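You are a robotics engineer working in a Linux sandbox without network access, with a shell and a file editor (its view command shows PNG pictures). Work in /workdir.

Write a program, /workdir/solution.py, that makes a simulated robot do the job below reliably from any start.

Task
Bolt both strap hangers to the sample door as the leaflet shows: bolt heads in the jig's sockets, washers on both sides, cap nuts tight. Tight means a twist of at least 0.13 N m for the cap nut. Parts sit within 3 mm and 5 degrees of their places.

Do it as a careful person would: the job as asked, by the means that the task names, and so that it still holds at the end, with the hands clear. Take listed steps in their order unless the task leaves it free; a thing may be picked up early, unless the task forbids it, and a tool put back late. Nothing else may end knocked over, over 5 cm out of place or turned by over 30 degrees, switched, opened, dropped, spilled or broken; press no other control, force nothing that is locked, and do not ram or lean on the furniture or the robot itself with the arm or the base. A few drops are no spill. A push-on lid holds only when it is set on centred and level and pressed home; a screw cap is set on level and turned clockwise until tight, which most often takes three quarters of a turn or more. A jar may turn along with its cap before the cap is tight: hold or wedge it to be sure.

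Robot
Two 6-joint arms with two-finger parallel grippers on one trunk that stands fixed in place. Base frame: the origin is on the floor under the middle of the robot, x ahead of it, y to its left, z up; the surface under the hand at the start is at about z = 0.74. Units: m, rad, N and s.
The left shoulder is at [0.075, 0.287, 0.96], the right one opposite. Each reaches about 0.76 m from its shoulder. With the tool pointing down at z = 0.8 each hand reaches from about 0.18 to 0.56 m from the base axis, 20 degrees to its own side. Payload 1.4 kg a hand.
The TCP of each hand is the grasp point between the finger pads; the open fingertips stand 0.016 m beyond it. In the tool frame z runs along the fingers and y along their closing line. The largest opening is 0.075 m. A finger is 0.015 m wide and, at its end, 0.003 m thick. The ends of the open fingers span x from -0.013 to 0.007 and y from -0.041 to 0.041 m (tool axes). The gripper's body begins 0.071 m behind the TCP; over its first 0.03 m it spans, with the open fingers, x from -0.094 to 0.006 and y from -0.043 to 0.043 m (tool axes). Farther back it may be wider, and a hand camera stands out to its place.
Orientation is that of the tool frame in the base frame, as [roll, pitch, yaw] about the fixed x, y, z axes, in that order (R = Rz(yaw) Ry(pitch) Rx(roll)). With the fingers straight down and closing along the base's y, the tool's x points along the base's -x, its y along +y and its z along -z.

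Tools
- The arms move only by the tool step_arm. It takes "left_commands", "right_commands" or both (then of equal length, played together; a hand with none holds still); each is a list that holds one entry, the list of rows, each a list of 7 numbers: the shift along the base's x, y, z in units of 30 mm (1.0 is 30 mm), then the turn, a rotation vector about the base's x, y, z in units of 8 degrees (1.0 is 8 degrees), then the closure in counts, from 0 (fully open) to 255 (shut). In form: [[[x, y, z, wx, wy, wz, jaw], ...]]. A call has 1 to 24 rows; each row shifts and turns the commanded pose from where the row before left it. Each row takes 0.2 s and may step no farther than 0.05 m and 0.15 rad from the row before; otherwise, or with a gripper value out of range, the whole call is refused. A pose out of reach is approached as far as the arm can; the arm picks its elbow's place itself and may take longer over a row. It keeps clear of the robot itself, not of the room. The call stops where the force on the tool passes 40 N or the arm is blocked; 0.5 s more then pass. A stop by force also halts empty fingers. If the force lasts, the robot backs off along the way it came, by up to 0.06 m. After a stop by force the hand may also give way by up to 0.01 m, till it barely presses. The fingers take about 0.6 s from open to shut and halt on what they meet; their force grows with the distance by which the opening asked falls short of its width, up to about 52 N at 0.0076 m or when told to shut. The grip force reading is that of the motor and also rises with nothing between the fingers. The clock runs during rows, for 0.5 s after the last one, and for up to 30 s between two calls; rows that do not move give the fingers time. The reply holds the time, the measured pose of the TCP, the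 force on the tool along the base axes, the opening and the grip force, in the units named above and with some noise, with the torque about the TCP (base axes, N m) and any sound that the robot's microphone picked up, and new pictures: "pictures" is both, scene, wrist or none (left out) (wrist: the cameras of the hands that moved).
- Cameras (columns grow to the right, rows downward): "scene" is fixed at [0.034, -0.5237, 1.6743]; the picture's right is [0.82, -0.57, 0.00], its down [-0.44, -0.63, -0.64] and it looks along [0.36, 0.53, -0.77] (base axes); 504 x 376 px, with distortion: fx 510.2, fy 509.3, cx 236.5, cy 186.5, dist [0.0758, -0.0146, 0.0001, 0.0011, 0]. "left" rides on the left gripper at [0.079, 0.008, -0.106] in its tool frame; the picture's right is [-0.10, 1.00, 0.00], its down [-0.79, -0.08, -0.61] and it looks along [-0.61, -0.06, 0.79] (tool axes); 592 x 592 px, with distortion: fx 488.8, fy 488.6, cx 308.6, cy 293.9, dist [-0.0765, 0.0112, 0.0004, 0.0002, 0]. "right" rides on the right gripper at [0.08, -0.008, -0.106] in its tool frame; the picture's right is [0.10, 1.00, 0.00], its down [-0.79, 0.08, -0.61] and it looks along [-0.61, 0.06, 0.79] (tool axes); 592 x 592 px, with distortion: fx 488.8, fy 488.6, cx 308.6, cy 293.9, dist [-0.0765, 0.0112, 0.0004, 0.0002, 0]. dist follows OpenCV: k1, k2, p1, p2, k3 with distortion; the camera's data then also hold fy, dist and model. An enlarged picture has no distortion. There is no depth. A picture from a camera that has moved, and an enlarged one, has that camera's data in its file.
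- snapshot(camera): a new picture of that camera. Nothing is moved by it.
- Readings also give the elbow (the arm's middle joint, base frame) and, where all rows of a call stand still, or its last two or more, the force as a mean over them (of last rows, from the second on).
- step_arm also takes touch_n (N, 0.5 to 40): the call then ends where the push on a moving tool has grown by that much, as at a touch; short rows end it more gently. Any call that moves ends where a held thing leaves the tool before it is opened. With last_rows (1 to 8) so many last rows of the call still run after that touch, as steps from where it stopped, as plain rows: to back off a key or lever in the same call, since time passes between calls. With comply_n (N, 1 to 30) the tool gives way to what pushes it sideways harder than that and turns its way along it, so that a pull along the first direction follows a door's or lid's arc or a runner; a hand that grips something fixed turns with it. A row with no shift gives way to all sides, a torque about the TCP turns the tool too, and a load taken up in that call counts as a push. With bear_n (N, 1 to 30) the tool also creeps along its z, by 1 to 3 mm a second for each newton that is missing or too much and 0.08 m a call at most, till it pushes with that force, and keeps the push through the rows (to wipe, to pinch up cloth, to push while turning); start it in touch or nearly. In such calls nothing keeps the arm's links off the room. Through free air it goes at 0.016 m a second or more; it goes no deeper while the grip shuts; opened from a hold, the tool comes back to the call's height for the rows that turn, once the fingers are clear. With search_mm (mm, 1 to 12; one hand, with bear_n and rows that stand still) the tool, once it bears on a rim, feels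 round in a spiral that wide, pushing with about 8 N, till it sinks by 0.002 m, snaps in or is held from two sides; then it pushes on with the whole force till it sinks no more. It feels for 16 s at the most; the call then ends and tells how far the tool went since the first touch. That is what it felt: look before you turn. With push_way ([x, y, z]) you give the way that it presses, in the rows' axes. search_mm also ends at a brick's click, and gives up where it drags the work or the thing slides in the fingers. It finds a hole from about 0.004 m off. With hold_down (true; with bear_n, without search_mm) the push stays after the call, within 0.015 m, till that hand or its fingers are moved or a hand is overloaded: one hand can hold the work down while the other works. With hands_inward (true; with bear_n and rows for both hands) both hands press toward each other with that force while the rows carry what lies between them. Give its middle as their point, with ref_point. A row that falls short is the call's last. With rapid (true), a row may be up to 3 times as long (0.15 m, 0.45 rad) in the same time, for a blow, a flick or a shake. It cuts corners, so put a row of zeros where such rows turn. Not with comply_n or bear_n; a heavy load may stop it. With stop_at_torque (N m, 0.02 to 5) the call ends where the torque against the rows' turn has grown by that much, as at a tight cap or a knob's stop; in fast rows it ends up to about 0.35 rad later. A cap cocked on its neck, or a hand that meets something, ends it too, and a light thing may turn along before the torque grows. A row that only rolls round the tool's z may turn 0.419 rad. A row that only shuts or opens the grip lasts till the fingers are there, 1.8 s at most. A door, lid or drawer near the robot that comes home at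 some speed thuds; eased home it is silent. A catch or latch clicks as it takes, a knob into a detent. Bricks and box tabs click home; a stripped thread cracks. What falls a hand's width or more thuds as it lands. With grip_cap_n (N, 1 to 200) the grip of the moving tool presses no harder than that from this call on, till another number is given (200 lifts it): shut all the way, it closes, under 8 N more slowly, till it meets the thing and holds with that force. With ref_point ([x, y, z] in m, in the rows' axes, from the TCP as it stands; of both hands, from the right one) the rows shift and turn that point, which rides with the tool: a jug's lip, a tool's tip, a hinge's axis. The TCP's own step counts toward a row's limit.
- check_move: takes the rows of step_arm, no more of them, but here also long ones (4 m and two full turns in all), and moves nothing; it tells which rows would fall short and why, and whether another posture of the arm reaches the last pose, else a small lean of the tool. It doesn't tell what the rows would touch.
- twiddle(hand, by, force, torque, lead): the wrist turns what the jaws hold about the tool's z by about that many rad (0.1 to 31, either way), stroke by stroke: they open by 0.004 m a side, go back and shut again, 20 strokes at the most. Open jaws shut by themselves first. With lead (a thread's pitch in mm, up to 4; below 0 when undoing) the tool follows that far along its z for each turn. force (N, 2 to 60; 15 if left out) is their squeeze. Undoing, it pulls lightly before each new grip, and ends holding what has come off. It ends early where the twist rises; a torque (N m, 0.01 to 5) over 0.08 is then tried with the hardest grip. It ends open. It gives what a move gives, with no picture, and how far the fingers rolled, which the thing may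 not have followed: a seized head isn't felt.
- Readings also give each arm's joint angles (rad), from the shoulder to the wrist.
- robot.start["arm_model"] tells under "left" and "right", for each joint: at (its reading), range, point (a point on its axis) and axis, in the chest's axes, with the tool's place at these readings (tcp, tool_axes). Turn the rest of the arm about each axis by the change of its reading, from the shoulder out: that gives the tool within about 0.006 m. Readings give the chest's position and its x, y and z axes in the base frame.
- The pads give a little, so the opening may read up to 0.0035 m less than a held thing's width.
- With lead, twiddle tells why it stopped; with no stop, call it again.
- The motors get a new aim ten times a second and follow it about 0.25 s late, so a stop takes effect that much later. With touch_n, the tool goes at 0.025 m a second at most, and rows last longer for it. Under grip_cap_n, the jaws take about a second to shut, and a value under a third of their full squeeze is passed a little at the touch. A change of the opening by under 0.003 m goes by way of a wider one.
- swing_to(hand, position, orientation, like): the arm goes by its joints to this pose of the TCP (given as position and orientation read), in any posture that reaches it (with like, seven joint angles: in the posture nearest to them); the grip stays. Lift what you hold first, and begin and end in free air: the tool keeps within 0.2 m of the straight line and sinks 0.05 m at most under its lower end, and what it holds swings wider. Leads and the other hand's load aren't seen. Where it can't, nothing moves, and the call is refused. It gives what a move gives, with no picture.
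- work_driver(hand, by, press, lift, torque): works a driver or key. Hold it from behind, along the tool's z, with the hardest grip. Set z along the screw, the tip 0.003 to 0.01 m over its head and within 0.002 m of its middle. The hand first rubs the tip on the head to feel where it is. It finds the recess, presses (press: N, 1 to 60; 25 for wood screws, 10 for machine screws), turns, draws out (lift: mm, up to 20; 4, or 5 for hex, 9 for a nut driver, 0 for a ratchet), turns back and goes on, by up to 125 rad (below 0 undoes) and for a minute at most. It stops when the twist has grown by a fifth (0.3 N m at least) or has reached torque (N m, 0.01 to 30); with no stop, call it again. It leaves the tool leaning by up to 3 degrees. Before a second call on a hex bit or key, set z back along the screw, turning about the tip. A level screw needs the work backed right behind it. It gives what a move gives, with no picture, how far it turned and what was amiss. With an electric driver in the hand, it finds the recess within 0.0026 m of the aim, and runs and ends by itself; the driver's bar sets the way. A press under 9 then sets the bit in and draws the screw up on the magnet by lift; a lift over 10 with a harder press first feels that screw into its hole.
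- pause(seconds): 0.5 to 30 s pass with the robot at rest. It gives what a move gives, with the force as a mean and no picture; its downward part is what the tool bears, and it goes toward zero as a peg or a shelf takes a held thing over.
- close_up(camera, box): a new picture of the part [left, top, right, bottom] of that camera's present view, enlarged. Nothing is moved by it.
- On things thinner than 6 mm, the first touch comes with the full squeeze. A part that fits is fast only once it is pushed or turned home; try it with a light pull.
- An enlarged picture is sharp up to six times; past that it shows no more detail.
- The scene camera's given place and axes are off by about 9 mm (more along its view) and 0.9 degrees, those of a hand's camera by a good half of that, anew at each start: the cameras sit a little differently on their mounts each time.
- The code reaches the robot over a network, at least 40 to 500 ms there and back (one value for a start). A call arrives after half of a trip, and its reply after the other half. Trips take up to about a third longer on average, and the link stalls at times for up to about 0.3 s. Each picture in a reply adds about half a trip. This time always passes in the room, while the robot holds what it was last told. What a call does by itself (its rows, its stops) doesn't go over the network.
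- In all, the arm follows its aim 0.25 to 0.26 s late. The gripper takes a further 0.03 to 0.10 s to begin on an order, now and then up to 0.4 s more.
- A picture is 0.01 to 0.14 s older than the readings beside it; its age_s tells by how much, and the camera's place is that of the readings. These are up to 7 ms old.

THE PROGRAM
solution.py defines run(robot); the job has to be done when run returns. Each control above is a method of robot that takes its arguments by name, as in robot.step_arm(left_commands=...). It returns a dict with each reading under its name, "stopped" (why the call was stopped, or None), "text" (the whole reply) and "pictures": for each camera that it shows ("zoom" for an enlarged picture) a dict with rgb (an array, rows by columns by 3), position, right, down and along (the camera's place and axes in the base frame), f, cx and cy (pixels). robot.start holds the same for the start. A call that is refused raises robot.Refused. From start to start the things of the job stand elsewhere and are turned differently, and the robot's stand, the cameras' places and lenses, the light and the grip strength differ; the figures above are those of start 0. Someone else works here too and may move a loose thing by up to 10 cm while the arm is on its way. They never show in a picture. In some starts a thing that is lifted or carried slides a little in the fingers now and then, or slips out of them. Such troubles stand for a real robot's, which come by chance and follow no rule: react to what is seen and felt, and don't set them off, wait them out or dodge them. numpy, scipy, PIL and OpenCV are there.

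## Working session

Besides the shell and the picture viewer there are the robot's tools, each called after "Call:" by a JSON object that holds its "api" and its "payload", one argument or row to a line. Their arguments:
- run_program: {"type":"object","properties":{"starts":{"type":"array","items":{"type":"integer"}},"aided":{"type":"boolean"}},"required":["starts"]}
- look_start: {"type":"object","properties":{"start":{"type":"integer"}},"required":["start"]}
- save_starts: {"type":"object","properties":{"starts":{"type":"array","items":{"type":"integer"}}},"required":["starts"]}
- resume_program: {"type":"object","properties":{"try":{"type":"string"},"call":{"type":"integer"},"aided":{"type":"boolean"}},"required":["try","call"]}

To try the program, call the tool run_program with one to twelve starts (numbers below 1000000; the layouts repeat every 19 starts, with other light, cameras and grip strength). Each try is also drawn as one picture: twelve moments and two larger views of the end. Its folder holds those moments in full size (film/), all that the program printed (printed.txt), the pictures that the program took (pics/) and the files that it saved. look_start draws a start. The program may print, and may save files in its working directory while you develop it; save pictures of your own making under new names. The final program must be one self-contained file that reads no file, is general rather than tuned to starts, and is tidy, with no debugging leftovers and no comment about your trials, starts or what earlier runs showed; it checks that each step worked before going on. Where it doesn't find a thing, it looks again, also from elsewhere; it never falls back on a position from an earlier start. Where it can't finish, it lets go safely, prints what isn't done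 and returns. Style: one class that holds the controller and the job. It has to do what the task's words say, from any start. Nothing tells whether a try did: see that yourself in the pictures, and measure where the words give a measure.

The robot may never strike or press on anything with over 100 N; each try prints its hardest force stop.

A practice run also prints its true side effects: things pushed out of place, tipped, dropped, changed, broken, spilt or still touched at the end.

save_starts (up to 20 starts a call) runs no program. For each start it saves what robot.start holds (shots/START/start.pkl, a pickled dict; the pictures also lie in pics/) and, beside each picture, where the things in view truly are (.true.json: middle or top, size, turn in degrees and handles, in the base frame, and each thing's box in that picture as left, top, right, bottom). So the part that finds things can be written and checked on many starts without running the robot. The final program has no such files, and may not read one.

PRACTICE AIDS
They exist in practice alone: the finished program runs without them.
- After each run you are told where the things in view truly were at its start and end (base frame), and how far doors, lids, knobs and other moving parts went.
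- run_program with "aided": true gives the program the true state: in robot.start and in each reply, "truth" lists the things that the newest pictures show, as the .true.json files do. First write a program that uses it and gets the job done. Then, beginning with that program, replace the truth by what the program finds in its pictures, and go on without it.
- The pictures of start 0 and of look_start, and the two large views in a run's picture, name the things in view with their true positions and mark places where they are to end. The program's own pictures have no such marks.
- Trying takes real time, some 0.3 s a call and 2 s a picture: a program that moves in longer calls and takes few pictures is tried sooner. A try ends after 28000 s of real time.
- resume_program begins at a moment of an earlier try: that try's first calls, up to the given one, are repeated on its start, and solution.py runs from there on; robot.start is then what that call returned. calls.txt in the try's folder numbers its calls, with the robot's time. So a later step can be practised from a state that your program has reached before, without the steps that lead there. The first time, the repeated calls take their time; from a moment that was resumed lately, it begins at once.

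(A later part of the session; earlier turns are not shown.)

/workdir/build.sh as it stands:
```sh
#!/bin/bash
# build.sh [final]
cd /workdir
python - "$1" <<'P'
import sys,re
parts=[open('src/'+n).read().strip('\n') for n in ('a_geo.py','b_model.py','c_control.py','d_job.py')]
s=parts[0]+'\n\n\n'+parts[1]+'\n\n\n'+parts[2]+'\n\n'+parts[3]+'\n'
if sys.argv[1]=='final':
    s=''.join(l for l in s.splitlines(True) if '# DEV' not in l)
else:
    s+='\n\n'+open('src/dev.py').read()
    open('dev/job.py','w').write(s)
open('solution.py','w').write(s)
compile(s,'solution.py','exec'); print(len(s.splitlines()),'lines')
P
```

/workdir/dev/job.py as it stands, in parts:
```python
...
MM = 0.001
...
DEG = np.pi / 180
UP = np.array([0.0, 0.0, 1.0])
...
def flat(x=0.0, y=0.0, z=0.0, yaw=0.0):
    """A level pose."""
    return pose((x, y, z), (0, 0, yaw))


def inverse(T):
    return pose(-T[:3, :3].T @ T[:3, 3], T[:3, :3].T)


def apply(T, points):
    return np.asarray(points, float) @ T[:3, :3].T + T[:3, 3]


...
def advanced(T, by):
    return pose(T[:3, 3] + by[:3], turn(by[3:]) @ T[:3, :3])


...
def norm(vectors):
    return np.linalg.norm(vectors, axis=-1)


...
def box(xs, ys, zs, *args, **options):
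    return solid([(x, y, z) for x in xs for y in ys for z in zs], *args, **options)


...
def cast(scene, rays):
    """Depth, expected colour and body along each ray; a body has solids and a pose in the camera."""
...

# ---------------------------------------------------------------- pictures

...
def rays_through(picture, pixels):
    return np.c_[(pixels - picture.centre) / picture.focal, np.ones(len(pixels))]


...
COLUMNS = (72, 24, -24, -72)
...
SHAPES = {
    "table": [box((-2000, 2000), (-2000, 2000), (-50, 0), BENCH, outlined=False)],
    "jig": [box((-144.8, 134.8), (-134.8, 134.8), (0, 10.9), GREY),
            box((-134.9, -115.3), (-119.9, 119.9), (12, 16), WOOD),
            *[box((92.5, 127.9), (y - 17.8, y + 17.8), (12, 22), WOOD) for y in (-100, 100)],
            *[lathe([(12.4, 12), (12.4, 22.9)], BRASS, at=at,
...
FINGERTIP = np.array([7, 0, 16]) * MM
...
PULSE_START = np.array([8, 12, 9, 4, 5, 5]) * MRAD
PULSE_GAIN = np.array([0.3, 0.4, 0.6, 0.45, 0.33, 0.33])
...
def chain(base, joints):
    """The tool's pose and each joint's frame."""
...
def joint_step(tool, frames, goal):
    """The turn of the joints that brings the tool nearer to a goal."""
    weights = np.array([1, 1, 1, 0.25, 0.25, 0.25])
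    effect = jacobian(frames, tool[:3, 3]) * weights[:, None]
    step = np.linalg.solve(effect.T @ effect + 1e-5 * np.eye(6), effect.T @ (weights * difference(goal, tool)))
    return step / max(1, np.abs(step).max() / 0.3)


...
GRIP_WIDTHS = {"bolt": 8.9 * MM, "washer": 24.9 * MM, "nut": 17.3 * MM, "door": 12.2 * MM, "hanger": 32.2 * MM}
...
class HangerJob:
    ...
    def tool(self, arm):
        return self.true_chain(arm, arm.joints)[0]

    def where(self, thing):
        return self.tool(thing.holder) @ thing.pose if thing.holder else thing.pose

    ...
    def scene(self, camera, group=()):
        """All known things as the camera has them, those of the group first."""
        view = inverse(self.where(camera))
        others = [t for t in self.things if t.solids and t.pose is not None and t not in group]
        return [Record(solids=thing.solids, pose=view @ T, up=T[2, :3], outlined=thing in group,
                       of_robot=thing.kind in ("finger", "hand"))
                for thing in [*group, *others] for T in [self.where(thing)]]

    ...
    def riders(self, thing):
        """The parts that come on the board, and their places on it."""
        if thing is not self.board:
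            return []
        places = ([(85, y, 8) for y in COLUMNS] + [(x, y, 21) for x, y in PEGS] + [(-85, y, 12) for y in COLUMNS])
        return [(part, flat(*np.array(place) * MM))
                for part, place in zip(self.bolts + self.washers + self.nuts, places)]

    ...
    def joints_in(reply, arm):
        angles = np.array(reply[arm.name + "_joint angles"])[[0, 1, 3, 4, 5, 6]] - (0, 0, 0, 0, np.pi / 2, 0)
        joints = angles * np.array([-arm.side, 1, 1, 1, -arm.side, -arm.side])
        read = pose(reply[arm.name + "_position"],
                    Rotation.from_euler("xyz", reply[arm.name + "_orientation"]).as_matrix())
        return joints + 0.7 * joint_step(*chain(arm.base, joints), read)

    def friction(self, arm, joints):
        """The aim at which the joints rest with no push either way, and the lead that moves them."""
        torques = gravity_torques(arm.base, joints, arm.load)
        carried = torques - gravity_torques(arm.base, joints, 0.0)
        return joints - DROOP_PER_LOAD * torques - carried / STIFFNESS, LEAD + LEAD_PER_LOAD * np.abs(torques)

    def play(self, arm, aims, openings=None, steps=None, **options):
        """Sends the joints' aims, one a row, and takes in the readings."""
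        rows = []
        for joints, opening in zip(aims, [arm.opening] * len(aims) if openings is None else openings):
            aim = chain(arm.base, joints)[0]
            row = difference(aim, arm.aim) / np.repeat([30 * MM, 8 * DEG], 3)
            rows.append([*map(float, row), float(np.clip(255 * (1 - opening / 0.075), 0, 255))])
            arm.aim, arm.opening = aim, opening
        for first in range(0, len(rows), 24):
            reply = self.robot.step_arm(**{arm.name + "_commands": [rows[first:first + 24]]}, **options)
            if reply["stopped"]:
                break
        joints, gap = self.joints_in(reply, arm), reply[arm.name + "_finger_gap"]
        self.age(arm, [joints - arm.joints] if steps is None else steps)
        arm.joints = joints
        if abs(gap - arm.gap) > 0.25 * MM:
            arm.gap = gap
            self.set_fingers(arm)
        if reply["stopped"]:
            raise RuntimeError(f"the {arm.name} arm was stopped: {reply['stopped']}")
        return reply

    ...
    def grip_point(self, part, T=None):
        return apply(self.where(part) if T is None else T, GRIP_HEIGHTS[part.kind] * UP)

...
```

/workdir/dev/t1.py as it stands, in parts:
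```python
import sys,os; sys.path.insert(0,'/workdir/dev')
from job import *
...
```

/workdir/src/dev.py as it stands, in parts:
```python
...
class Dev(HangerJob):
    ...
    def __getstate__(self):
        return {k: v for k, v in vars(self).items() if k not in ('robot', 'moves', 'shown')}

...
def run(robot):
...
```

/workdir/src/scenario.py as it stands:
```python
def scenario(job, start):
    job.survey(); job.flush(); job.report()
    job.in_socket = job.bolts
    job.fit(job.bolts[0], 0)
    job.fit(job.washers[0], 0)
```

Call:
{"api": "run_program", "payload": {
  "starts": [0,1,2,3]
}}

```text
start 0: the program crashed; ended at 6 s after 3 calls; force stops 0; side effects: none; picture: runs/009_start0/film.png
truly, at the start (base frame, m): sample door middle [0.398, 0.349, 0.77], turned -89.0 degrees; strap hanger middle [0.697, 0.378, 0.756], turned 1.0 degrees; strap hanger middle [0.782, 0.379, 0.756], turned 1.0 degrees; door bolt middle [0.578, -0.137, 0.77], turned -77.0 degrees; black washer middle [0.519, -0.146, 0.762], turned -81.0 degrees; black washer middle [0.465, -0.155, 0.762], turned -81.0 degrees; door bolt middle [0.586, -0.184, 0.77], turned -90.0 degrees; black washer middle [0.527, -0.194, 0.762], turned -81.0 degrees; black washer middle [0.472, -0.203, 0.762], turned -81.0 degrees; door bolt middle [0.594, -0.232, 0.77], turned -67.0 degrees; black washer middle [0.534, -0.241, 0.762], turned -81.0 degrees; black washer middle [0.48, -0.25, 0.762], turned -81.0 degrees; door bolt middle [0.601, -0.279, 0.77], turned -83.0 degrees; black washer middle [0.542, -0.289, 0.762], turned -81.0 degrees; black washer middle [0.487, -0.297, 0.762], turned -81.0 degrees; cap nut middle [0.411, -0.164, 0.762], turned -81.0 degrees
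truly, at the end (base frame, m): sample door middle [0.398, 0.349, 0.77], turned -89.0 degrees; strap hanger middle [0.697, 0.378, 0.756], turned 1.0 degrees; strap hanger middle [0.782, 0.379, 0.756], turned 1.0 degrees; door bolt middle [0.578, -0.137, 0.77], turned -77.0 degrees; black washer middle [0.519, -0.146, 0.762], turned -81.0 degrees; black washer middle [0.465, -0.155, 0.762], turned -81.0 degrees; door bolt middle [0.586, -0.184, 0.77], turned -90.0 degrees; black washer middle [0.527, -0.194, 0.762], turned -81.0 degrees; black washer middle [0.472, -0.203, 0.762], turned -81.0 degrees; door bolt middle [0.594, -0.232, 0.77], turned -67.0 degrees; black washer middle [0.534, -0.241, 0.762], turned -81.0 degrees; black washer middle [0.48, -0.25, 0.762], turned -81.0 degrees; door bolt middle [0.601, -0.279, 0.77], turned -83.0 degrees; black washer middle [0.542, -0.289, 0.762], turned -81.0 degrees; black washer middle [0.487, -0.297, 0.762], turned -81.0 degrees; cap nut middle [0.411, -0.164, 0.762], turned -81.0 degrees
.photograph(arm.camera)
  File "solution.py", line 1181, in photograph
    pickle.dump((self, p), open('ov/%04d.pkl' % p.number, 'wb'))
    ~~~~~~~~~~~^^^^^^^^^^^^^^^^^^^^^^^^^^^^^^^^^^^^^^^^^^^^^^^^^
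_pickle.PicklingError: Can't pickle <class '<run_path>.Dev'>: import of module '<run_path>' failed

Traceback (most recent call last):
  File "solution.py", line 1254, in run
    job.flush(); job.report(); job.checkpoint('end')
                               ~~~~~~~~~~~~~~^^^^^^^
  File "solution.py", line 1159, in checkpoint
    pickle.dump(self, open('ck_%s.pkl' % name, 'wb')); self.note('CHECKPOINT', name)
    ~~~~~~~~~~~^^^^^^^^^^^^^^^^^^^^^^^^^^^^^^^^^^^^^^
_pickle.PicklingError: Can't pickle <class '<run_path>.Dev'>: import of module '<run_path>' failed

start 1: the program crashed; ended at 5 s after 3 calls; force stops 0; side effects: none; picture: runs/009_start1/film.png
truly, at the start (base frame, m): sample door middle [0.406, 0.348, 0.77], turned -103.0 degrees; strap hanger middle [0.68, 0.39, 0.756], turned -4.0 degrees; strap hanger middle [0.764, 0.384, 0.756], turned -4.0 degrees; door bolt middle [0.565, -0.111, 0.77], turned -76.0 degrees; black washer middle [0.506, -0.122, 0.762], turned -80.0 degrees; black washer middle [0.452, -0.131, 0.762], turned -80.0 degrees; door bolt middle [0.573, -0.159, 0.77], turned -89.0 degrees; black washer middle [0.514, -0.169, 0.762], turned -80.0 degrees; black washer middle [0.46, -0.178, 0.762], turned -80.0 degrees; door bolt middle [0.582, -0.206, 0.77], turned -66.0 degrees; black washer middle [0.522, -0.216, 0.762], turned -80.0 degrees; black washer middle [0.468, -0.226, 0.762], turned -80.0 degrees; door bolt middle [0.59, -0.253, 0.77], turned -82.0 degrees; black washer middle [0.531, -0.264, 0.762], turned -80.0 degrees; black washer middle [0.476, -0.273, 0.762], turned -80.0 degrees; cap nut middle [0.398, -0.141, 0.762], turned -80.0 degrees
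truly, at the end (base frame, m): sample door middle [0.406, 0.348, 0.77], turned -103.0 degrees; strap hanger middle [0.68, 0.39, 0.756], turned -4.0 degrees; strap hanger middle [0.764, 0.384, 0.756], turned -4.0 degrees; door bolt middle [0.565, -0.111, 0.77], turned -76.0 degrees; black washer middle [0.506, -0.122, 0.762], turned -80.0 degrees; black washer middle [0.452, -0.131, 0.762], turned -80.0 degrees; door bolt middle [0.573, -0.159, 0.77], turned -89.0 degrees; black washer middle [0.514, -0.169, 0.762], turned -80.0 degrees; black washer middle [0.46, -0.178, 0.762], turned -80.0 degrees; door bolt middle [0.582, -0.206, 0.77], turned -66.0 degrees; black washer middle [0.522, -0.216, 0.762], turned -80.0 degrees; black washer middle [0.468, -0.226, 0.762], turned -80.0 degrees; door bolt middle [0.59, -0.253, 0.77], turned -82.0 degrees; black washer middle [0.531, -0.264, 0.762], turned -80.0 degrees; black washer middle [0.476, -0.273, 0.762], turned -80.0 degrees; cap nut middle [0.398, -0.141, 0.762], turned -80.0 degrees
.photograph(arm.camera)
  File "solution.py", line 1181, in photograph
    pickle.dump((self, p), open('ov/%04d.pkl' % p.number, 'wb'))
    ~~~~~~~~~~~^^^^^^^^^^^^^^^^^^^^^^^^^^^^^^^^^^^^^^^^^^^^^^^^^
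_pickle.PicklingError: Can't pickle <class '<run_path>.Dev'>: import of module '<run_path>' failed

Traceback (most recent call last):
  File "solution.py", line 1254, in run
    job.flush(); job.report(); job.checkpoint('end')
                               ~~~~~~~~~~~~~~^^^^^^^
  File "solution.py", line 1159, in checkpoint
    pickle.dump(self, open('ck_%s.pkl' % name, 'wb')); self.note('CHECKPOINT', name)
    ~~~~~~~~~~~^^^^^^^^^^^^^^^^^^^^^^^^^^^^^^^^^^^^^^
_pickle.PicklingError: Can't pickle <class '<run_path>.Dev'>: import of module '<run_path>' failed

start 2: the program crashed; ended at 5 s after 3 calls; force stops 0; side effects: none; picture: runs/009_start2/film.png
truly, at the start (base frame, m): sample door middle [0.446, 0.341, 0.77], turned -97.0 degrees; strap hanger middle [0.711, 0.419, 0.756], turned 3.0 degrees; strap hanger middle [0.795, 0.424, 0.756], turned 3.0 degrees; door bolt middle [0.495, -0.124, 0.77], turned -77.0 degrees; black washer middle [0.436, -0.133, 0.762], turned -81.0 degrees; black washer middle [0.382, -0.142, 0.762], turned -81.0 degrees; door bolt middle [0.503, -0.171, 0.77], turned -90.0 degrees; black washer middle [0.444, -0.181, 0.762], turned -81.0 degrees; black washer middle [0.39, -0.19, 0.762], turned -81.0 degrees; door bolt middle [0.511, -0.218, 0.77], turned -67.0 degrees; black washer middle [0.452, -0.228, 0.762], turned -81.0 degrees; black washer middle [0.397, -0.237, 0.762], turned -81.0 degrees; door bolt middle [0.519, -0.266, 0.77], turned -83.0 degrees; black washer middle [0.46, -0.276, 0.762], turned -81.0 degrees; black washer middle [0.405, -0.285, 0.762], turned -81.0 degrees; cap nut middle [0.328, -0.151, 0.762], turned -81.0 degrees
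truly, at the end (base frame, m): sample door middle [0.446, 0.341, 0.77], turned -97.0 degrees; strap hanger middle [0.711, 0.419, 0.756], turned 3.0 degrees; strap hanger middle [0.795, 0.424, 0.756], turned 3.0 degrees; door bolt middle [0.495, -0.124, 0.77], turned -77.0 degrees; black washer middle [0.436, -0.133, 0.762], turned -81.0 degrees; black washer middle [0.382, -0.142, 0.762], turned -81.0 degrees; door bolt middle [0.503, -0.171, 0.77], turned -90.0 degrees; black washer middle [0.444, -0.181, 0.762], turned -81.0 degrees; black washer middle [0.39, -0.19, 0.762], turned -81.0 degrees; door bolt middle [0.511, -0.218, 0.77], turned -67.0 degrees; black washer middle [0.452, -0.228, 0.762], turned -81.0 degrees; black washer middle [0.397, -0.237, 0.762], turned -81.0 degrees; door bolt middle [0.519, -0.266, 0.77], turned -83.0 degrees; black washer middle [0.46, -0.276, 0.762], turned -81.0 degrees; black washer middle [0.405, -0.285, 0.762], turned -81.0 degrees; cap nut middle [0.328, -0.151, 0.762], turned -81.0 degrees
.photograph(arm.camera)
  File "solution.py", line 1181, in photograph
    pickle.dump((self, p), open('ov/%04d.pkl' % p.number, 'wb'))
    ~~~~~~~~~~~^^^^^^^^^^^^^^^^^^^^^^^^^^^^^^^^^^^^^^^^^^^^^^^^^
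_pickle.PicklingError: Can't pickle <class '<run_path>.Dev'>: import of module '<run_path>' failed

Traceback (most recent call last):
  File "solution.py", line 1254, in run
    job.flush(); job.report(); job.checkpoint('end')
                               ~~~~~~~~~~~~~~^^^^^^^
  File "solution.py", line 1159, in checkpoint
    pickle.dump(self, open('ck_%s.pkl' % name, 'wb')); self.note('CHECKPOINT', name)
    ~~~~~~~~~~~^^^^^^^^^^^^^^^^^^^^^^^^^^^^^^^^^^^^^^
_pickle.PicklingError: Can't pickle <class '<run_path>.Dev'>: import of module '<run_path>' failed

start 3: the program crashed; ended at 5 s after 3 calls; force stops 0; side effects: none; picture: runs/009_start3/film.png
truly, at the start (base frame, m): sample door middle [0.503, 0.385, 0.77], turned -85.0 degrees; strap hanger middle [0.675, 0.391, 0.756], turned 7.0 degrees; strap hanger middle [0.759, 0.401, 0.756], turned 7.0 degrees; door bolt middle [0.604, -0.142, 0.77], turned -84.0 degrees; black washer middle [0.544, -0.144, 0.762], turned -88.0 degrees; black washer middle [0.489, -0.145, 0.762], turned -88.0 degrees; door bolt middle [0.605, -0.19, 0.77], turned -97.0 degrees; black washer middle [0.545, -0.192, 0.762], turned -88.0 degrees; black washer middle [0.49, -0.193, 0.762], turned -88.0 degrees; door bolt middle [0.607, -0.238, 0.77], turned -74.0 degrees; black washer middle [0.547, -0.24, 0.762], turned -88.0 degrees; black washer middle [0.492, -0.241, 0.762], turned -88.0 degrees; door bolt middle [0.608, -0.286, 0.77], turned -90.0 degrees; black washer middle [0.548, -0.288, 0.762], turned -88.0 degrees; black washer middle [0.493, -0.289, 0.762], turned -88.0 degrees; cap nut middle [0.434, -0.147, 0.762], turned -88.0 degrees
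truly, at the end (base frame, m): sample door middle [0.503, 0.385, 0.77], turned -85.0 degrees; strap hanger middle [0.759, 0.401, 0.756], turned 7.0 degrees; door bolt middle [0.604, -0.142, 0.77], turned -84.0 degrees; black washer middle [0.544, -0.144, 0.762], turned -88.0 degrees; black washer middle [0.489, -0.145, 0.762], turned -88.0 degrees; door bolt middle [0.605, -0.19, 0.77], turned -97.0 degrees; black washer middle [0.545, -0.192, 0.762], turned -88.0 degrees; black washer middle [0.49, -0.193, 0.762], turned -88.0 degrees; door bolt middle [0.607, -0.238, 0.77], turned -74.0 degrees; black washer middle [0.547, -0.24, 0.762], turned -88.0 degrees; black washer middle [0.492, -0.241, 0.762], turned -88.0 degrees; door bolt middle [0.608, -0.286, 0.77], turned -90.0 degrees; black washer middle [0.548, -0.288, 0.762], turned -88.0 degrees; black washer middle [0.493, -0.289, 0.762], turned -88.0 degrees; cap nut middle [0.434, -0.147, 0.762], turned -88.0 degrees; cap nut middle [0.436, -0.195, 0.762], turned -71.0 degrees
.photograph(arm.camera)
  File "solution.py", line 1181, in photograph
    pickle.dump((self, p), open('ov/%04d.pkl' % p.number, 'wb'))
    ~~~~~~~~~~~^^^^^^^^^^^^^^^^^^^^^^^^^^^^^^^^^^^^^^^^^^^^^^^^^
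_pickle.PicklingError: Can't pickle <class '<run_path>.Dev'>: import of module '<run_path>' failed

Traceback (most recent call last):
  File "solution.py", line 1254, in run
    job.flush(); job.report(); job.checkpoint('end')
                               ~~~~~~~~~~~~~~^^^^^^^
  File "solution.py", line 1159, in checkpoint
    pickle.dump(self, open('ck_%s.pkl' % name, 'wb')); self.note('CHECKPOINT', name)
    ~~~~~~~~~~~^^^^^^^^^^^^^^^^^^^^^^^^^^^^^^^^^^^^^^
_pickle.PicklingError: Can't pickle <class '<run_path>.Dev'>: import of module '<run_path>' failed
```

```bash
cd /workdir && python - <<'E'
s=open('src/dev.py').read()
s=s.replace("pickle.dump(self, open","pickle.dump(self.__getstate__(), open").replace("pickle.dump((self, p), open","pickle.dump((self.__getstate__(), p), open")
open('src/dev.py','w').write(s)
E
cat > dev/mock.py <<'E'
# crude smoke test: draws the job's own belief; arms have a plain dead band
import sys,os,json,shutil; sys.path.insert(0,'/workdir/dev')
from job import *
import job as J
st=int(sys.argv[1])
d='/workdir/tmp/m_start%d'%st; shutil.rmtree(d,ignore_errors=True); os.makedirs(d); os.chdir(d)
class R:
    class Refused(Exception): pass
    start=pickle.load(open(f'/workdir/shots/{st%38}/start.pkl','rb'))
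    def __init__(s):
        s.q={};s.cmd={};s.qc={};s.gap={'left':.075,'right':.075}; s.state=dict(s.start); s.clock=0
    def bind(s,j):
        s.j=j
        for a in (j.left,j.right): s.q[a.name]=a.joints.copy(); s.qc[a.name]=a.joints.copy(); s.cmd[a.name]=a.aim.copy()
        T=json.load(open(f'/workdir/shots/{st%19}/pics/000_scene.true.json'))['things']
        A=np.array([(x,y) for y in COLUMNS for x in (85,25,-30)]+[(-85,72)])*MM; B=np.array([t['centre'][:2] for t in T[3:16]])
        a,b=A-A.mean(0),B-B.mean(0); yaw=np.arctan2((a[:,0]*b[:,1]-a[:,1]*b[:,0]).sum(),(a*b).sum())
        Tb=flat(*B.mean(0),.74,yaw)@flat(*-A.mean(0))
        s.W=[(j.jig,flat(.563,.056,.74)),(j.door,flat(*T[0]['centre'][:2],.74,(T[0]['yaw']+90)*DEG)),(j.board,Tb)]+[(p,Tb@at) for p,at in j.riders(j.board)]
        s.H=[flat(*T[k]['centre'][:2],.762,(T[k]['yaw']+90)*DEG)@flat(-.044) for k in (1,2)]
    def step_arm(s,left_commands=None,right_commands=None,rapid=False,**k):
        for n,c in (('left',left_commands),('right',right_commands)):
            if c is None: continue
            a=getattr(s.j,n); assert 1<=len(c[0])<=24
            for row in c[0]:
                v=np.array(row[:6])*np.repeat([.03,8*DEG],3); f=3 if rapid else 1
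                assert norm(v[:3])<=.05*f and norm(v[3:])<=.15*f and 0<=row[6]<=255,row
                s.cmd[n]=advanced(s.cmd[n],v); s.clock+=.2
                for _ in range(8): s.qc[n]=s.qc[n]+joint_step(*chain(a.base,s.qc[n]),s.cmd[n])
                rest,lead=s.j.friction(a,s.q[n]); e=s.qc[n]-rest
                s.q[n]=s.q[n]+np.sign(e)*(np.maximum(np.abs(e)-lead-PULSE_START,0)*PULSE_GAIN if len(c[0])==2 else np.maximum(np.abs(e)-lead,0))
            g=.075*(1-row[6]/255); tip=apply(s.j.tool(a),FINGERTIP)
            for t in s.j.things:
                if t.kind in GRIP_WIDTHS and t.pose is not None and (norm(s.j.grip_point(t)-tip)<.008 or t.holder is a): g=max(g,GRIP_WIDTHS[t.kind]-.001)
            T=chain(a.base,s.q[n])[0]; ang=s.q[n]*[-a.side,1,1,1,-a.side,-a.side]+[0,0,0,0,np.pi/2,0]
            s.state.update({n+'_position':T[:3,3],n+'_orientation':Rotation.from_matrix(T[:3,:3]).as_euler('xyz'),n+'_joint angles':np.insert(ang,2,0),n+'_finger_gap':max(g,.003)})
        s.clock+=.7; s.state['clock']=s.clock
        return dict(s.state)
    def draw(s,name,box):
        j=s.j; cam=[t for t in j.things if t.kind==name][0]; L=cam.lens; W,H=L.size; s.clock+=.3
        z=W/(box[2]-box[0]) if box else 1; c=(L.centre+.5-(box[:2] if box else 0))*z
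        k=2; p=Record(focal=L.focal[0]*z/k*np.ones(2),centre=c/k-.5)
        V=inverse(j.where(cam)); sc=j.scene(cam)+[Record(solids=t.solids,pose=V@T,up=UP) for t,T in s.W if t.pose is None]
        if any(h.pose is None for h in j.hangers): sc+=[Record(solids=SHAPES['hanger'],pose=V@T,up=UP) for T in s.H]
        px=np.stack(np.meshgrid(np.arange(W//k),np.arange(H//k)),-1).reshape(-1,2)
        rgb=cv2.resize(cast(sc,rays_through(p,px))[1].reshape(H//k,W//k,3),None,fx=k,fy=k).astype(np.uint8)
        C=chain(cam.holder.base,s.q[name])[0]@cam.mount if cam.holder else cam.mount
        return dict(rgb=rgb,f=L.focal[0]*z,cx=c[0],cy=c[1],position=C[:3,3],right=C[:3,0],down=C[:3,1],along=C[:3,2])
    def snapshot(s,camera): return {'pictures':{camera:s.draw(camera,None)}}
    def close_up(s,camera,box): return {'pictures':{'zoom':s.draw(camera,box)}}
r=R(); init=Dev.__init__
def hooked(self,robot): init(self,robot); r.bind(self)
Dev.__init__=hooked
run(r)
E
./build.sh; time OMP_NUM_THREADS=1 python dev/mock.py 0; cut -c1-170 tmp/m_start0/log.txt | head -70
```

```text
1255 lines
calls 49 clock 73.2000000000003 real 18 cpu 19
1 3s   move left 11 miss mrad [-0.    0.09 -0.    0.   -0.13 -0.  ] mm [-0.    0.02 -0.02]
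2 6s   move right 12 miss mrad [ 0.    0.14 -0.01  0.   -0.   -0.  ] mm [ 0.01  0.   -0.04]
3 6s   pic 3 right f489 finger:0.88 table:0.00(no) board:0.77 board:0.63 board:0.60
4 9s   move right 11 miss mrad [-0.   0.4  0.   0.  -0.   0. ] mm [ 0.01  0.01 -0.17]
5 9s   pic 5 right f489 finger:0.89 table:0.78 jig:0.86[,0.4,-0.1,-0.3] jig:0.25(no) jig:0.13(no)
6 13s   move right 14 miss mrad [-0.  0.  0.  0.  0.  0.] mm [-0.  0. -0.]
7 15s   move left 6 miss mrad [ 0.    0.31 -0.06 -0.    0.    0.  ] mm [ 0.02  0.   -0.08]
8 15s   pic 8 left f489 finger:0.86 table:0.87 door:0.89[-1.1,0.6,0.6] door:0.05(no) door:0.33(no)
9 18s   move left 11 miss mrad [ 0.    0.86  0.   -0.   -0.15  0.  ] mm [ 0.01  0.03 -0.4 ]
10 18s   pic 10 left f489 finger:0.88 table:0.90 hanger:0.85[,0.,-1.1,-1.4] hanger:0.84[-0.6,0.,,0.2] hanger:0.85[,-7.6,-11.5,-15.1] hanger:0.84[,0.1,-0.6,-0.9] hanger:0.
11 21s   move left 12 miss mrad [-0.    0.05 -0.    0.    0.12 -0.  ] mm [-0.01 -0.02 -0.02]
12 21s   pic 12 left f489 finger:0.88 table:0.83
12 21s jig (array([562.95,  56.66, 740.  ]), np.float64(0.1))
12 21s board (array([ 504.46, -222.32,  739.99]), np.float64(9.4))
12 21s door (array([398.8, 348.8, 740. ]), np.float64(1.1))
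12 21s hanger (array([698.96, 334.44, 762.  ]), np.float64(90.9))
12 21s hanger (array([784.15, 335.35, 762.01]), np.float64(90.8))
12 21s left offset [-0.23  2.6  -0.19 -6.89 -1.19 -0.84] sag [ 0.    0.93  0.52  8.74 12.   -0.  ] base [-0.42 -0.37 -0.44  0.64  0.39 -0.02] mount [ 0.14  0.39 -1.17  2.
12 21s right offset [-0.76 -0.9  -0.47  3.74  2.52 -1.48] sag [ 0.    0.98  0.49  9.02 12.    0.  ] base [ 0.33  0.42 -0.01 -0.86 -0.11 -0.06] mount [-0.08 -0.47 -0.72 -0
13 25s   move left 12 miss mrad [0. 0. 0. 0. 0. 0.] mm [-0. -0. -0.]
13 25s PICK right bolt [ 576.83 -137.45  748.01] [17, 30]
14 29s   move right 17 miss mrad [-0.07  0.04  0.   -0.   -0.03 -0.06] mm [ 0.01 -0.03 -0.02]
15 29s   pic 15 right f693 finger:0.88 table:0.88 bolt:0.86[-0.,-0.,,0.1]
16 31s   move right 4 miss mrad [-0.    0.09  0.   -0.   -0.   -0.  ] mm [-0.01 -0.   -0.05]
17 31s  trim 0 [-0.3  0.2 -2.1 -0.   0.3  0.1] -> [-0.3  0.2 -2.1 -0.   0.3  0.1]
17 31s   pic 17 right f1174 finger:0.89 table:0.90 bolt:0.89[-0.,0.,0.]
18 33s   lower [-0.  15.6  0.   0.  -0.   0. ] gap 24.9 grip 0.1
18 33s  lower 8.1 got 8.1
18 33s  trim 0 [ 0.2  0.3 -0.   0.1  0.1  0.1] -> [ 0.2  0.3 -0.   0.1  0.1  0.1]
19 33s   pic 19 right f1172 finger:0.89 table:0.90 bolt:0.88[-0.,-0.,0.]
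20 35s   set_jaws [-0. -0.  0. -0. -0.  0.] gap 7.9 grip 0.1
21 37s   move right 7 miss mrad [-0.04  0.   -0.03 -0.   -0.02 -0.03] mm [ 0.01 -0.02  0.01]
22 37s  in hand [18.57 -0.02 40.62] tilt 0.1
22 37s   pic 22 right f1477 finger:0.91 table:0.90 bolt:0.89[-0.,0.,-0.] bolt:0.89[-0.,0.,-0.] bolt:0.89[-0.,0.,-0.] bolt:0.89[-0.,0.,-0.] bolt:0.89[,0.,0.,-0.]
23 41s   move right 13 miss mrad [0.01 0.02 0.   0.   0.01 0.01] mm [-0.01  0.   -0.01]
24 41s   pic 24 right f489 finger:0.88 table:0.85 bolt:0.86[-0.,-0.,,0.1]
25 43s   move right 4 miss mrad [ 0.   -0.01  0.   -0.    0.   -0.  ] mm [0.   0.   0.01]
26 43s  trim 0 [-0.3 -0.2 -1.   0.   0.  -0.3] -> [-0.3 -0.2 -1.   0.   0.  -0.3]
26 43s   pic 26 right f1173 finger:0.90 table:0.89 bolt:0.89[-0.,-0.,-0.]
27 45s   lower [ 0. 21.  0. -0.  0.  0.] gap 7.9 grip 0.1
27 45s  lower 12.0 got 11.9
28 45s before release [-1.75 -0.89 -1.59 -0.37  0.63  0.23]
28 45s   pic 28 right f1173 finger:0.90 table:0.89 bolt:0.90[-0.,-0.,0.]
29 47s   set_jaws [ 0.  0.  0. -0.  0.  0.] gap 22.9 grip 0.1
30 49s   move right 5 miss mrad [-0.02  0.   -0.01  0.   -0.01 -0.01] mm [ 0.   -0.01  0.  ]
31 49s RESULT bolt 0 True [-0.77  0.76 -5.3  -0.26  1.31  0.84]
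31 49s PICK right washer [ 518.04 -145.83  760.98] [19, 30]
31 49s   pic 31 right f1049 finger:0.90 table:0.89 bolt:0.57[,0.3,-5.3,1.3]
32 53s   move right 16 miss mrad [ 0.14  0.09  0.   -0.    0.07  0.12] mm [-0.03  0.05 -0.04]
33 53s   pic 33 right f665 finger:0.89 table:0.88 washer:0.85[,0.,,0.,-0.1]
34 55s   move right 4 miss mrad [-0.    0.12  0.   -0.   -0.   -0.  ] mm [-0.02 -0.01 -0.06]
35 55s  trim 0 [-0.6 -0.2 -2.  -0.1  0.2  0. ] -> [-0.6 -0.2 -2.  -0.1  0.2  0. ]
35 55s   pic 35 right f1119 finger:0.89 table:0.90 washer:0.88[-0.,0.,-0.]
36 57s   lower [-0.  17.3  0.  -0.   0.   0. ] gap 40.9 grip 0.1
36 57s  lower 8.0 got 8.0
36 57s  trim 0 [-0.  0. -0. -0.  0.  0.] -> [-0.  0. -0. -0.  0.  0.]
37 57s   pic 37 right f1120 finger:0.89 table:0.90 washer:0.88[-0.,,0.,-0.1]
38 59s   set_jaws [ 0.  0. -0.  0.  0.  0.] gap 23.9 grip 0.1
39 61s   move right 7 miss mrad [-0.08  0.   -0.05  0.   -0.04 -0.07] mm [ 0.03 -0.03  0.01]
40 61s  in hand [ 4.   -0.   14.95] tilt 0.1
40 61s   pic 40 right f1399 finger:0.89 table:0.89 washer:0.90[-0.,0.,-0.]
41 65s   move right 15 miss mrad [ 0.06  0.01  0.   -0.    0.03  0.05] mm [-0.02  0.03 -0.01]
42 65s   pic 42 right f489 finger:0.88 table:0.87 washer:0.87[-0.,-0.,,0.1]
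43 67s   move right 4 miss mrad [-0.    0.02  0.   -0.    0.18 -0.  ] mm [ 0.01 -0.03 -0.01]
44 67s  trim 0 [-0.4  0.  -1.   0.   0.1 -0.2] -> [-0.4  0.  -1.   0.   0.1 -0.2]
44 67s   pic 44 right f1120 finger:0.90 table:0.88 washer:0.89[,0.,0.,-0.]
45 69s   lower [ 0.   8.9  0.  -0.   0.   0. ] gap 23.9 grip 0.1
45 69s  lower 5.1 got 5.1
46 69s before release [ 0.68  0.03 32.3  -0.07 -0.06  0.27]
46 69s   pic 46 right f1120 finger:0.90 table:0.89 washer:0.89[,0.,0.,-0.]
real	0m18.928s
user	0m17.783s
sys	0m1.135s
```

Call:
{"api": "run_program", "payload": {
  "starts": [0,1,2]
}}

```text
start 0: the program ran to its end; ended at 105 s after 73 calls; force stops 0; side effects: none; picture: runs/010_start0/film.png
truly, at the start (base frame, m): sample door middle [0.398, 0.349, 0.77], turned -89.0 degrees; strap hanger middle [0.697, 0.378, 0.756], turned 1.0 degrees; strap hanger middle [0.782, 0.379, 0.756], turned 1.0 degrees; door bolt middle [0.578, -0.137, 0.77], turned -77.0 degrees; black washer middle [0.519, -0.146, 0.762], turned -81.0 degrees; black washer middle [0.465, -0.155, 0.762], turned -81.0 degrees; door bolt middle [0.586, -0.184, 0.77], turned -90.0 degrees; black washer middle [0.527, -0.194, 0.762], turned -81.0 degrees; black washer middle [0.472, -0.203, 0.762], turned -81.0 degrees; door bolt middle [0.594, -0.232, 0.77], turned -67.0 degrees; black washer middle [0.534, -0.241, 0.762], turned -81.0 degrees; black washer middle [0.48, -0.25, 0.762], turned -81.0 degrees; door bolt middle [0.601, -0.279, 0.77], turned -83.0 degrees; black washer middle [0.542, -0.289, 0.762], turned -81.0 degrees; black washer middle [0.487, -0.297, 0.762], turned -81.0 degrees; cap nut middle [0.411, -0.164, 0.762], turned -81.0 degrees
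truly, at the end (base frame, m): sample door middle [0.398, 0.349, 0.77], turned -89.0 degrees; strap hanger middle [0.697, 0.378, 0.756], turned 1.0 degrees; strap hanger middle [0.782, 0.379, 0.756], turned 1.0 degrees; door bolt middle [0.593, -0.045, 0.78], turned -91.0 degrees; black washer middle [0.593, -0.045, 0.765], turned -59.0 degrees; black washer middle [0.465, -0.155, 0.762], turned -81.0 degrees; door bolt middle [0.586, -0.184, 0.77], turned -90.0 degrees; black washer middle [0.527, -0.194, 0.762], turned -81.0 degrees; black washer middle [0.472, -0.203, 0.762], turned -81.0 degrees; door bolt middle [0.594, -0.232, 0.77], turned -67.0 degrees; black washer middle [0.534, -0.241, 0.762], turned -81.0 degrees; black washer middle [0.48, -0.25, 0.762], turned -81.0 degrees; door bolt middle [0.601, -0.279, 0.77], turned -83.0 degrees; black washer middle [0.542, -0.289, 0.762], turned -81.0 degrees; black washer middle [0.487, -0.297, 0.762], turned -81.0 degrees; cap nut middle [0.411, -0.164, 0.762], turned -81.0 degrees
calls 73 clock 104.6 real 92 cpu 17

start 1: the program ran to its end; ended at 108 s after 70 calls; force stops 0; side effects: none; picture: runs/010_start1/film.png
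truly, at the start (base frame, m): sample door middle [0.406, 0.348, 0.77], turned -103.0 degrees; strap hanger middle [0.68, 0.39, 0.756], turned -4.0 degrees; strap hanger middle [0.764, 0.384, 0.756], turned -4.0 degrees; door bolt middle [0.565, -0.111, 0.77], turned -76.0 degrees; black washer middle [0.506, -0.122, 0.762], turned -80.0 degrees; black washer middle [0.452, -0.131, 0.762], turned -80.0 degrees; door bolt middle [0.573, -0.159, 0.77], turned -89.0 degrees; black washer middle [0.514, -0.169, 0.762], turned -80.0 degrees; black washer middle [0.46, -0.178, 0.762], turned -80.0 degrees; door bolt middle [0.582, -0.206, 0.77], turned -66.0 degrees; black washer middle [0.522, -0.216, 0.762], turned -80.0 degrees; black washer middle [0.468, -0.226, 0.762], turned -80.0 degrees; door bolt middle [0.59, -0.253, 0.77], turned -82.0 degrees; black washer middle [0.531, -0.264, 0.762], turned -80.0 degrees; black washer middle [0.476, -0.273, 0.762], turned -80.0 degrees; cap nut middle [0.398, -0.141, 0.762], turned -80.0 degrees
truly, at the end (base frame, m): sample door middle [0.406, 0.348, 0.77], turned -103.0 degrees; strap hanger middle [0.68, 0.39, 0.756], turned -4.0 degrees; strap hanger middle [0.764, 0.384, 0.756], turned -4.0 degrees; door bolt middle [0.593, -0.045, 0.78], turned -88.0 degrees; black washer middle [0.591, -0.045, 0.798], turned -93.0 degrees; black washer middle [0.452, -0.131, 0.762], turned -80.0 degrees; door bolt middle [0.573, -0.159, 0.77], turned -89.0 degrees; black washer middle [0.514, -0.169, 0.762], turned -80.0 degrees; black washer middle [0.46, -0.178, 0.762], turned -80.0 degrees; door bolt middle [0.582, -0.206, 0.77], turned -66.0 degrees; door bolt middle [0.59, -0.253, 0.77], turned -82.0 degrees; black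 washer middle [0.531, -0.264, 0.762], turned -80.0 degrees; cap nut middle [0.398, -0.141, 0.762], turned -80.0 degrees; cap nut middle [0.406, -0.188, 0.762], turned -63.0 degrees; bolt board middle [0.494, -0.197, 0.752], turned -80.0 degrees; leaflet middle [0.824, 0.051, 0.873], turned -92.0 degrees
calls 70 clock 107.4 real 90 cpu 17

start 2: the program ran to its end; ended at 167 s after 128 calls; force stops 0; side effects: none; picture: runs/010_start2/film.png
truly, at the start (base frame, m): sample door middle [0.446, 0.341, 0.77], turned -97.0 degrees; strap hanger middle [0.711, 0.419, 0.756], turned 3.0 degrees; strap hanger middle [0.795, 0.424, 0.756], turned 3.0 degrees; door bolt middle [0.495, -0.124, 0.77], turned -77.0 degrees; black washer middle [0.436, -0.133, 0.762], turned -81.0 degrees; black washer middle [0.382, -0.142, 0.762], turned -81.0 degrees; door bolt middle [0.503, -0.171, 0.77], turned -90.0 degrees; black washer middle [0.444, -0.181, 0.762], turned -81.0 degrees; black washer middle [0.39, -0.19, 0.762], turned -81.0 degrees; door bolt middle [0.511, -0.218, 0.77], turned -67.0 degrees; black washer middle [0.452, -0.228, 0.762], turned -81.0 degrees; black washer middle [0.397, -0.237, 0.762], turned -81.0 degrees; door bolt middle [0.519, -0.266, 0.77], turned -83.0 degrees; black washer middle [0.46, -0.276, 0.762], turned -81.0 degrees; black washer middle [0.405, -0.285, 0.762], turned -81.0 degrees; cap nut middle [0.328, -0.151, 0.762], turned -81.0 degrees
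truly, at the end (base frame, m): sample door middle [0.446, 0.341, 0.77], turned -97.0 degrees; strap hanger middle [0.711, 0.419, 0.756], turned 3.0 degrees; strap hanger middle [0.795, 0.424, 0.756], turned 3.0 degrees; door bolt middle [0.593, -0.045, 0.78], turned -90.0 degrees; black washer middle [0.557, -0.048, 0.753], turned -179.0 degrees; black washer middle [0.382, -0.142, 0.762], turned -81.0 degrees; door bolt middle [0.503, -0.171, 0.77], turned -90.0 degrees; black washer middle [0.444, -0.181, 0.762], turned -81.0 degrees; black washer middle [0.39, -0.19, 0.762], turned -81.0 degrees; door bolt middle [0.511, -0.218, 0.77], turned -67.0 degrees; black washer middle [0.452, -0.228, 0.762], turned -81.0 degrees; black washer middle [0.397, -0.237, 0.762], turned -81.0 degrees; black washer middle [0.46, -0.276, 0.762], turned -81.0 degrees; black washer middle [0.405, -0.284, 0.762], turned -81.0 degrees; cap nut middle [0.328, -0.151, 0.762], turned -81.0 degrees; cap nut middle [0.335, -0.199, 0.762], turned -64.0 degrees
calls 128 clock 167.2 real 147 cpu 20
```

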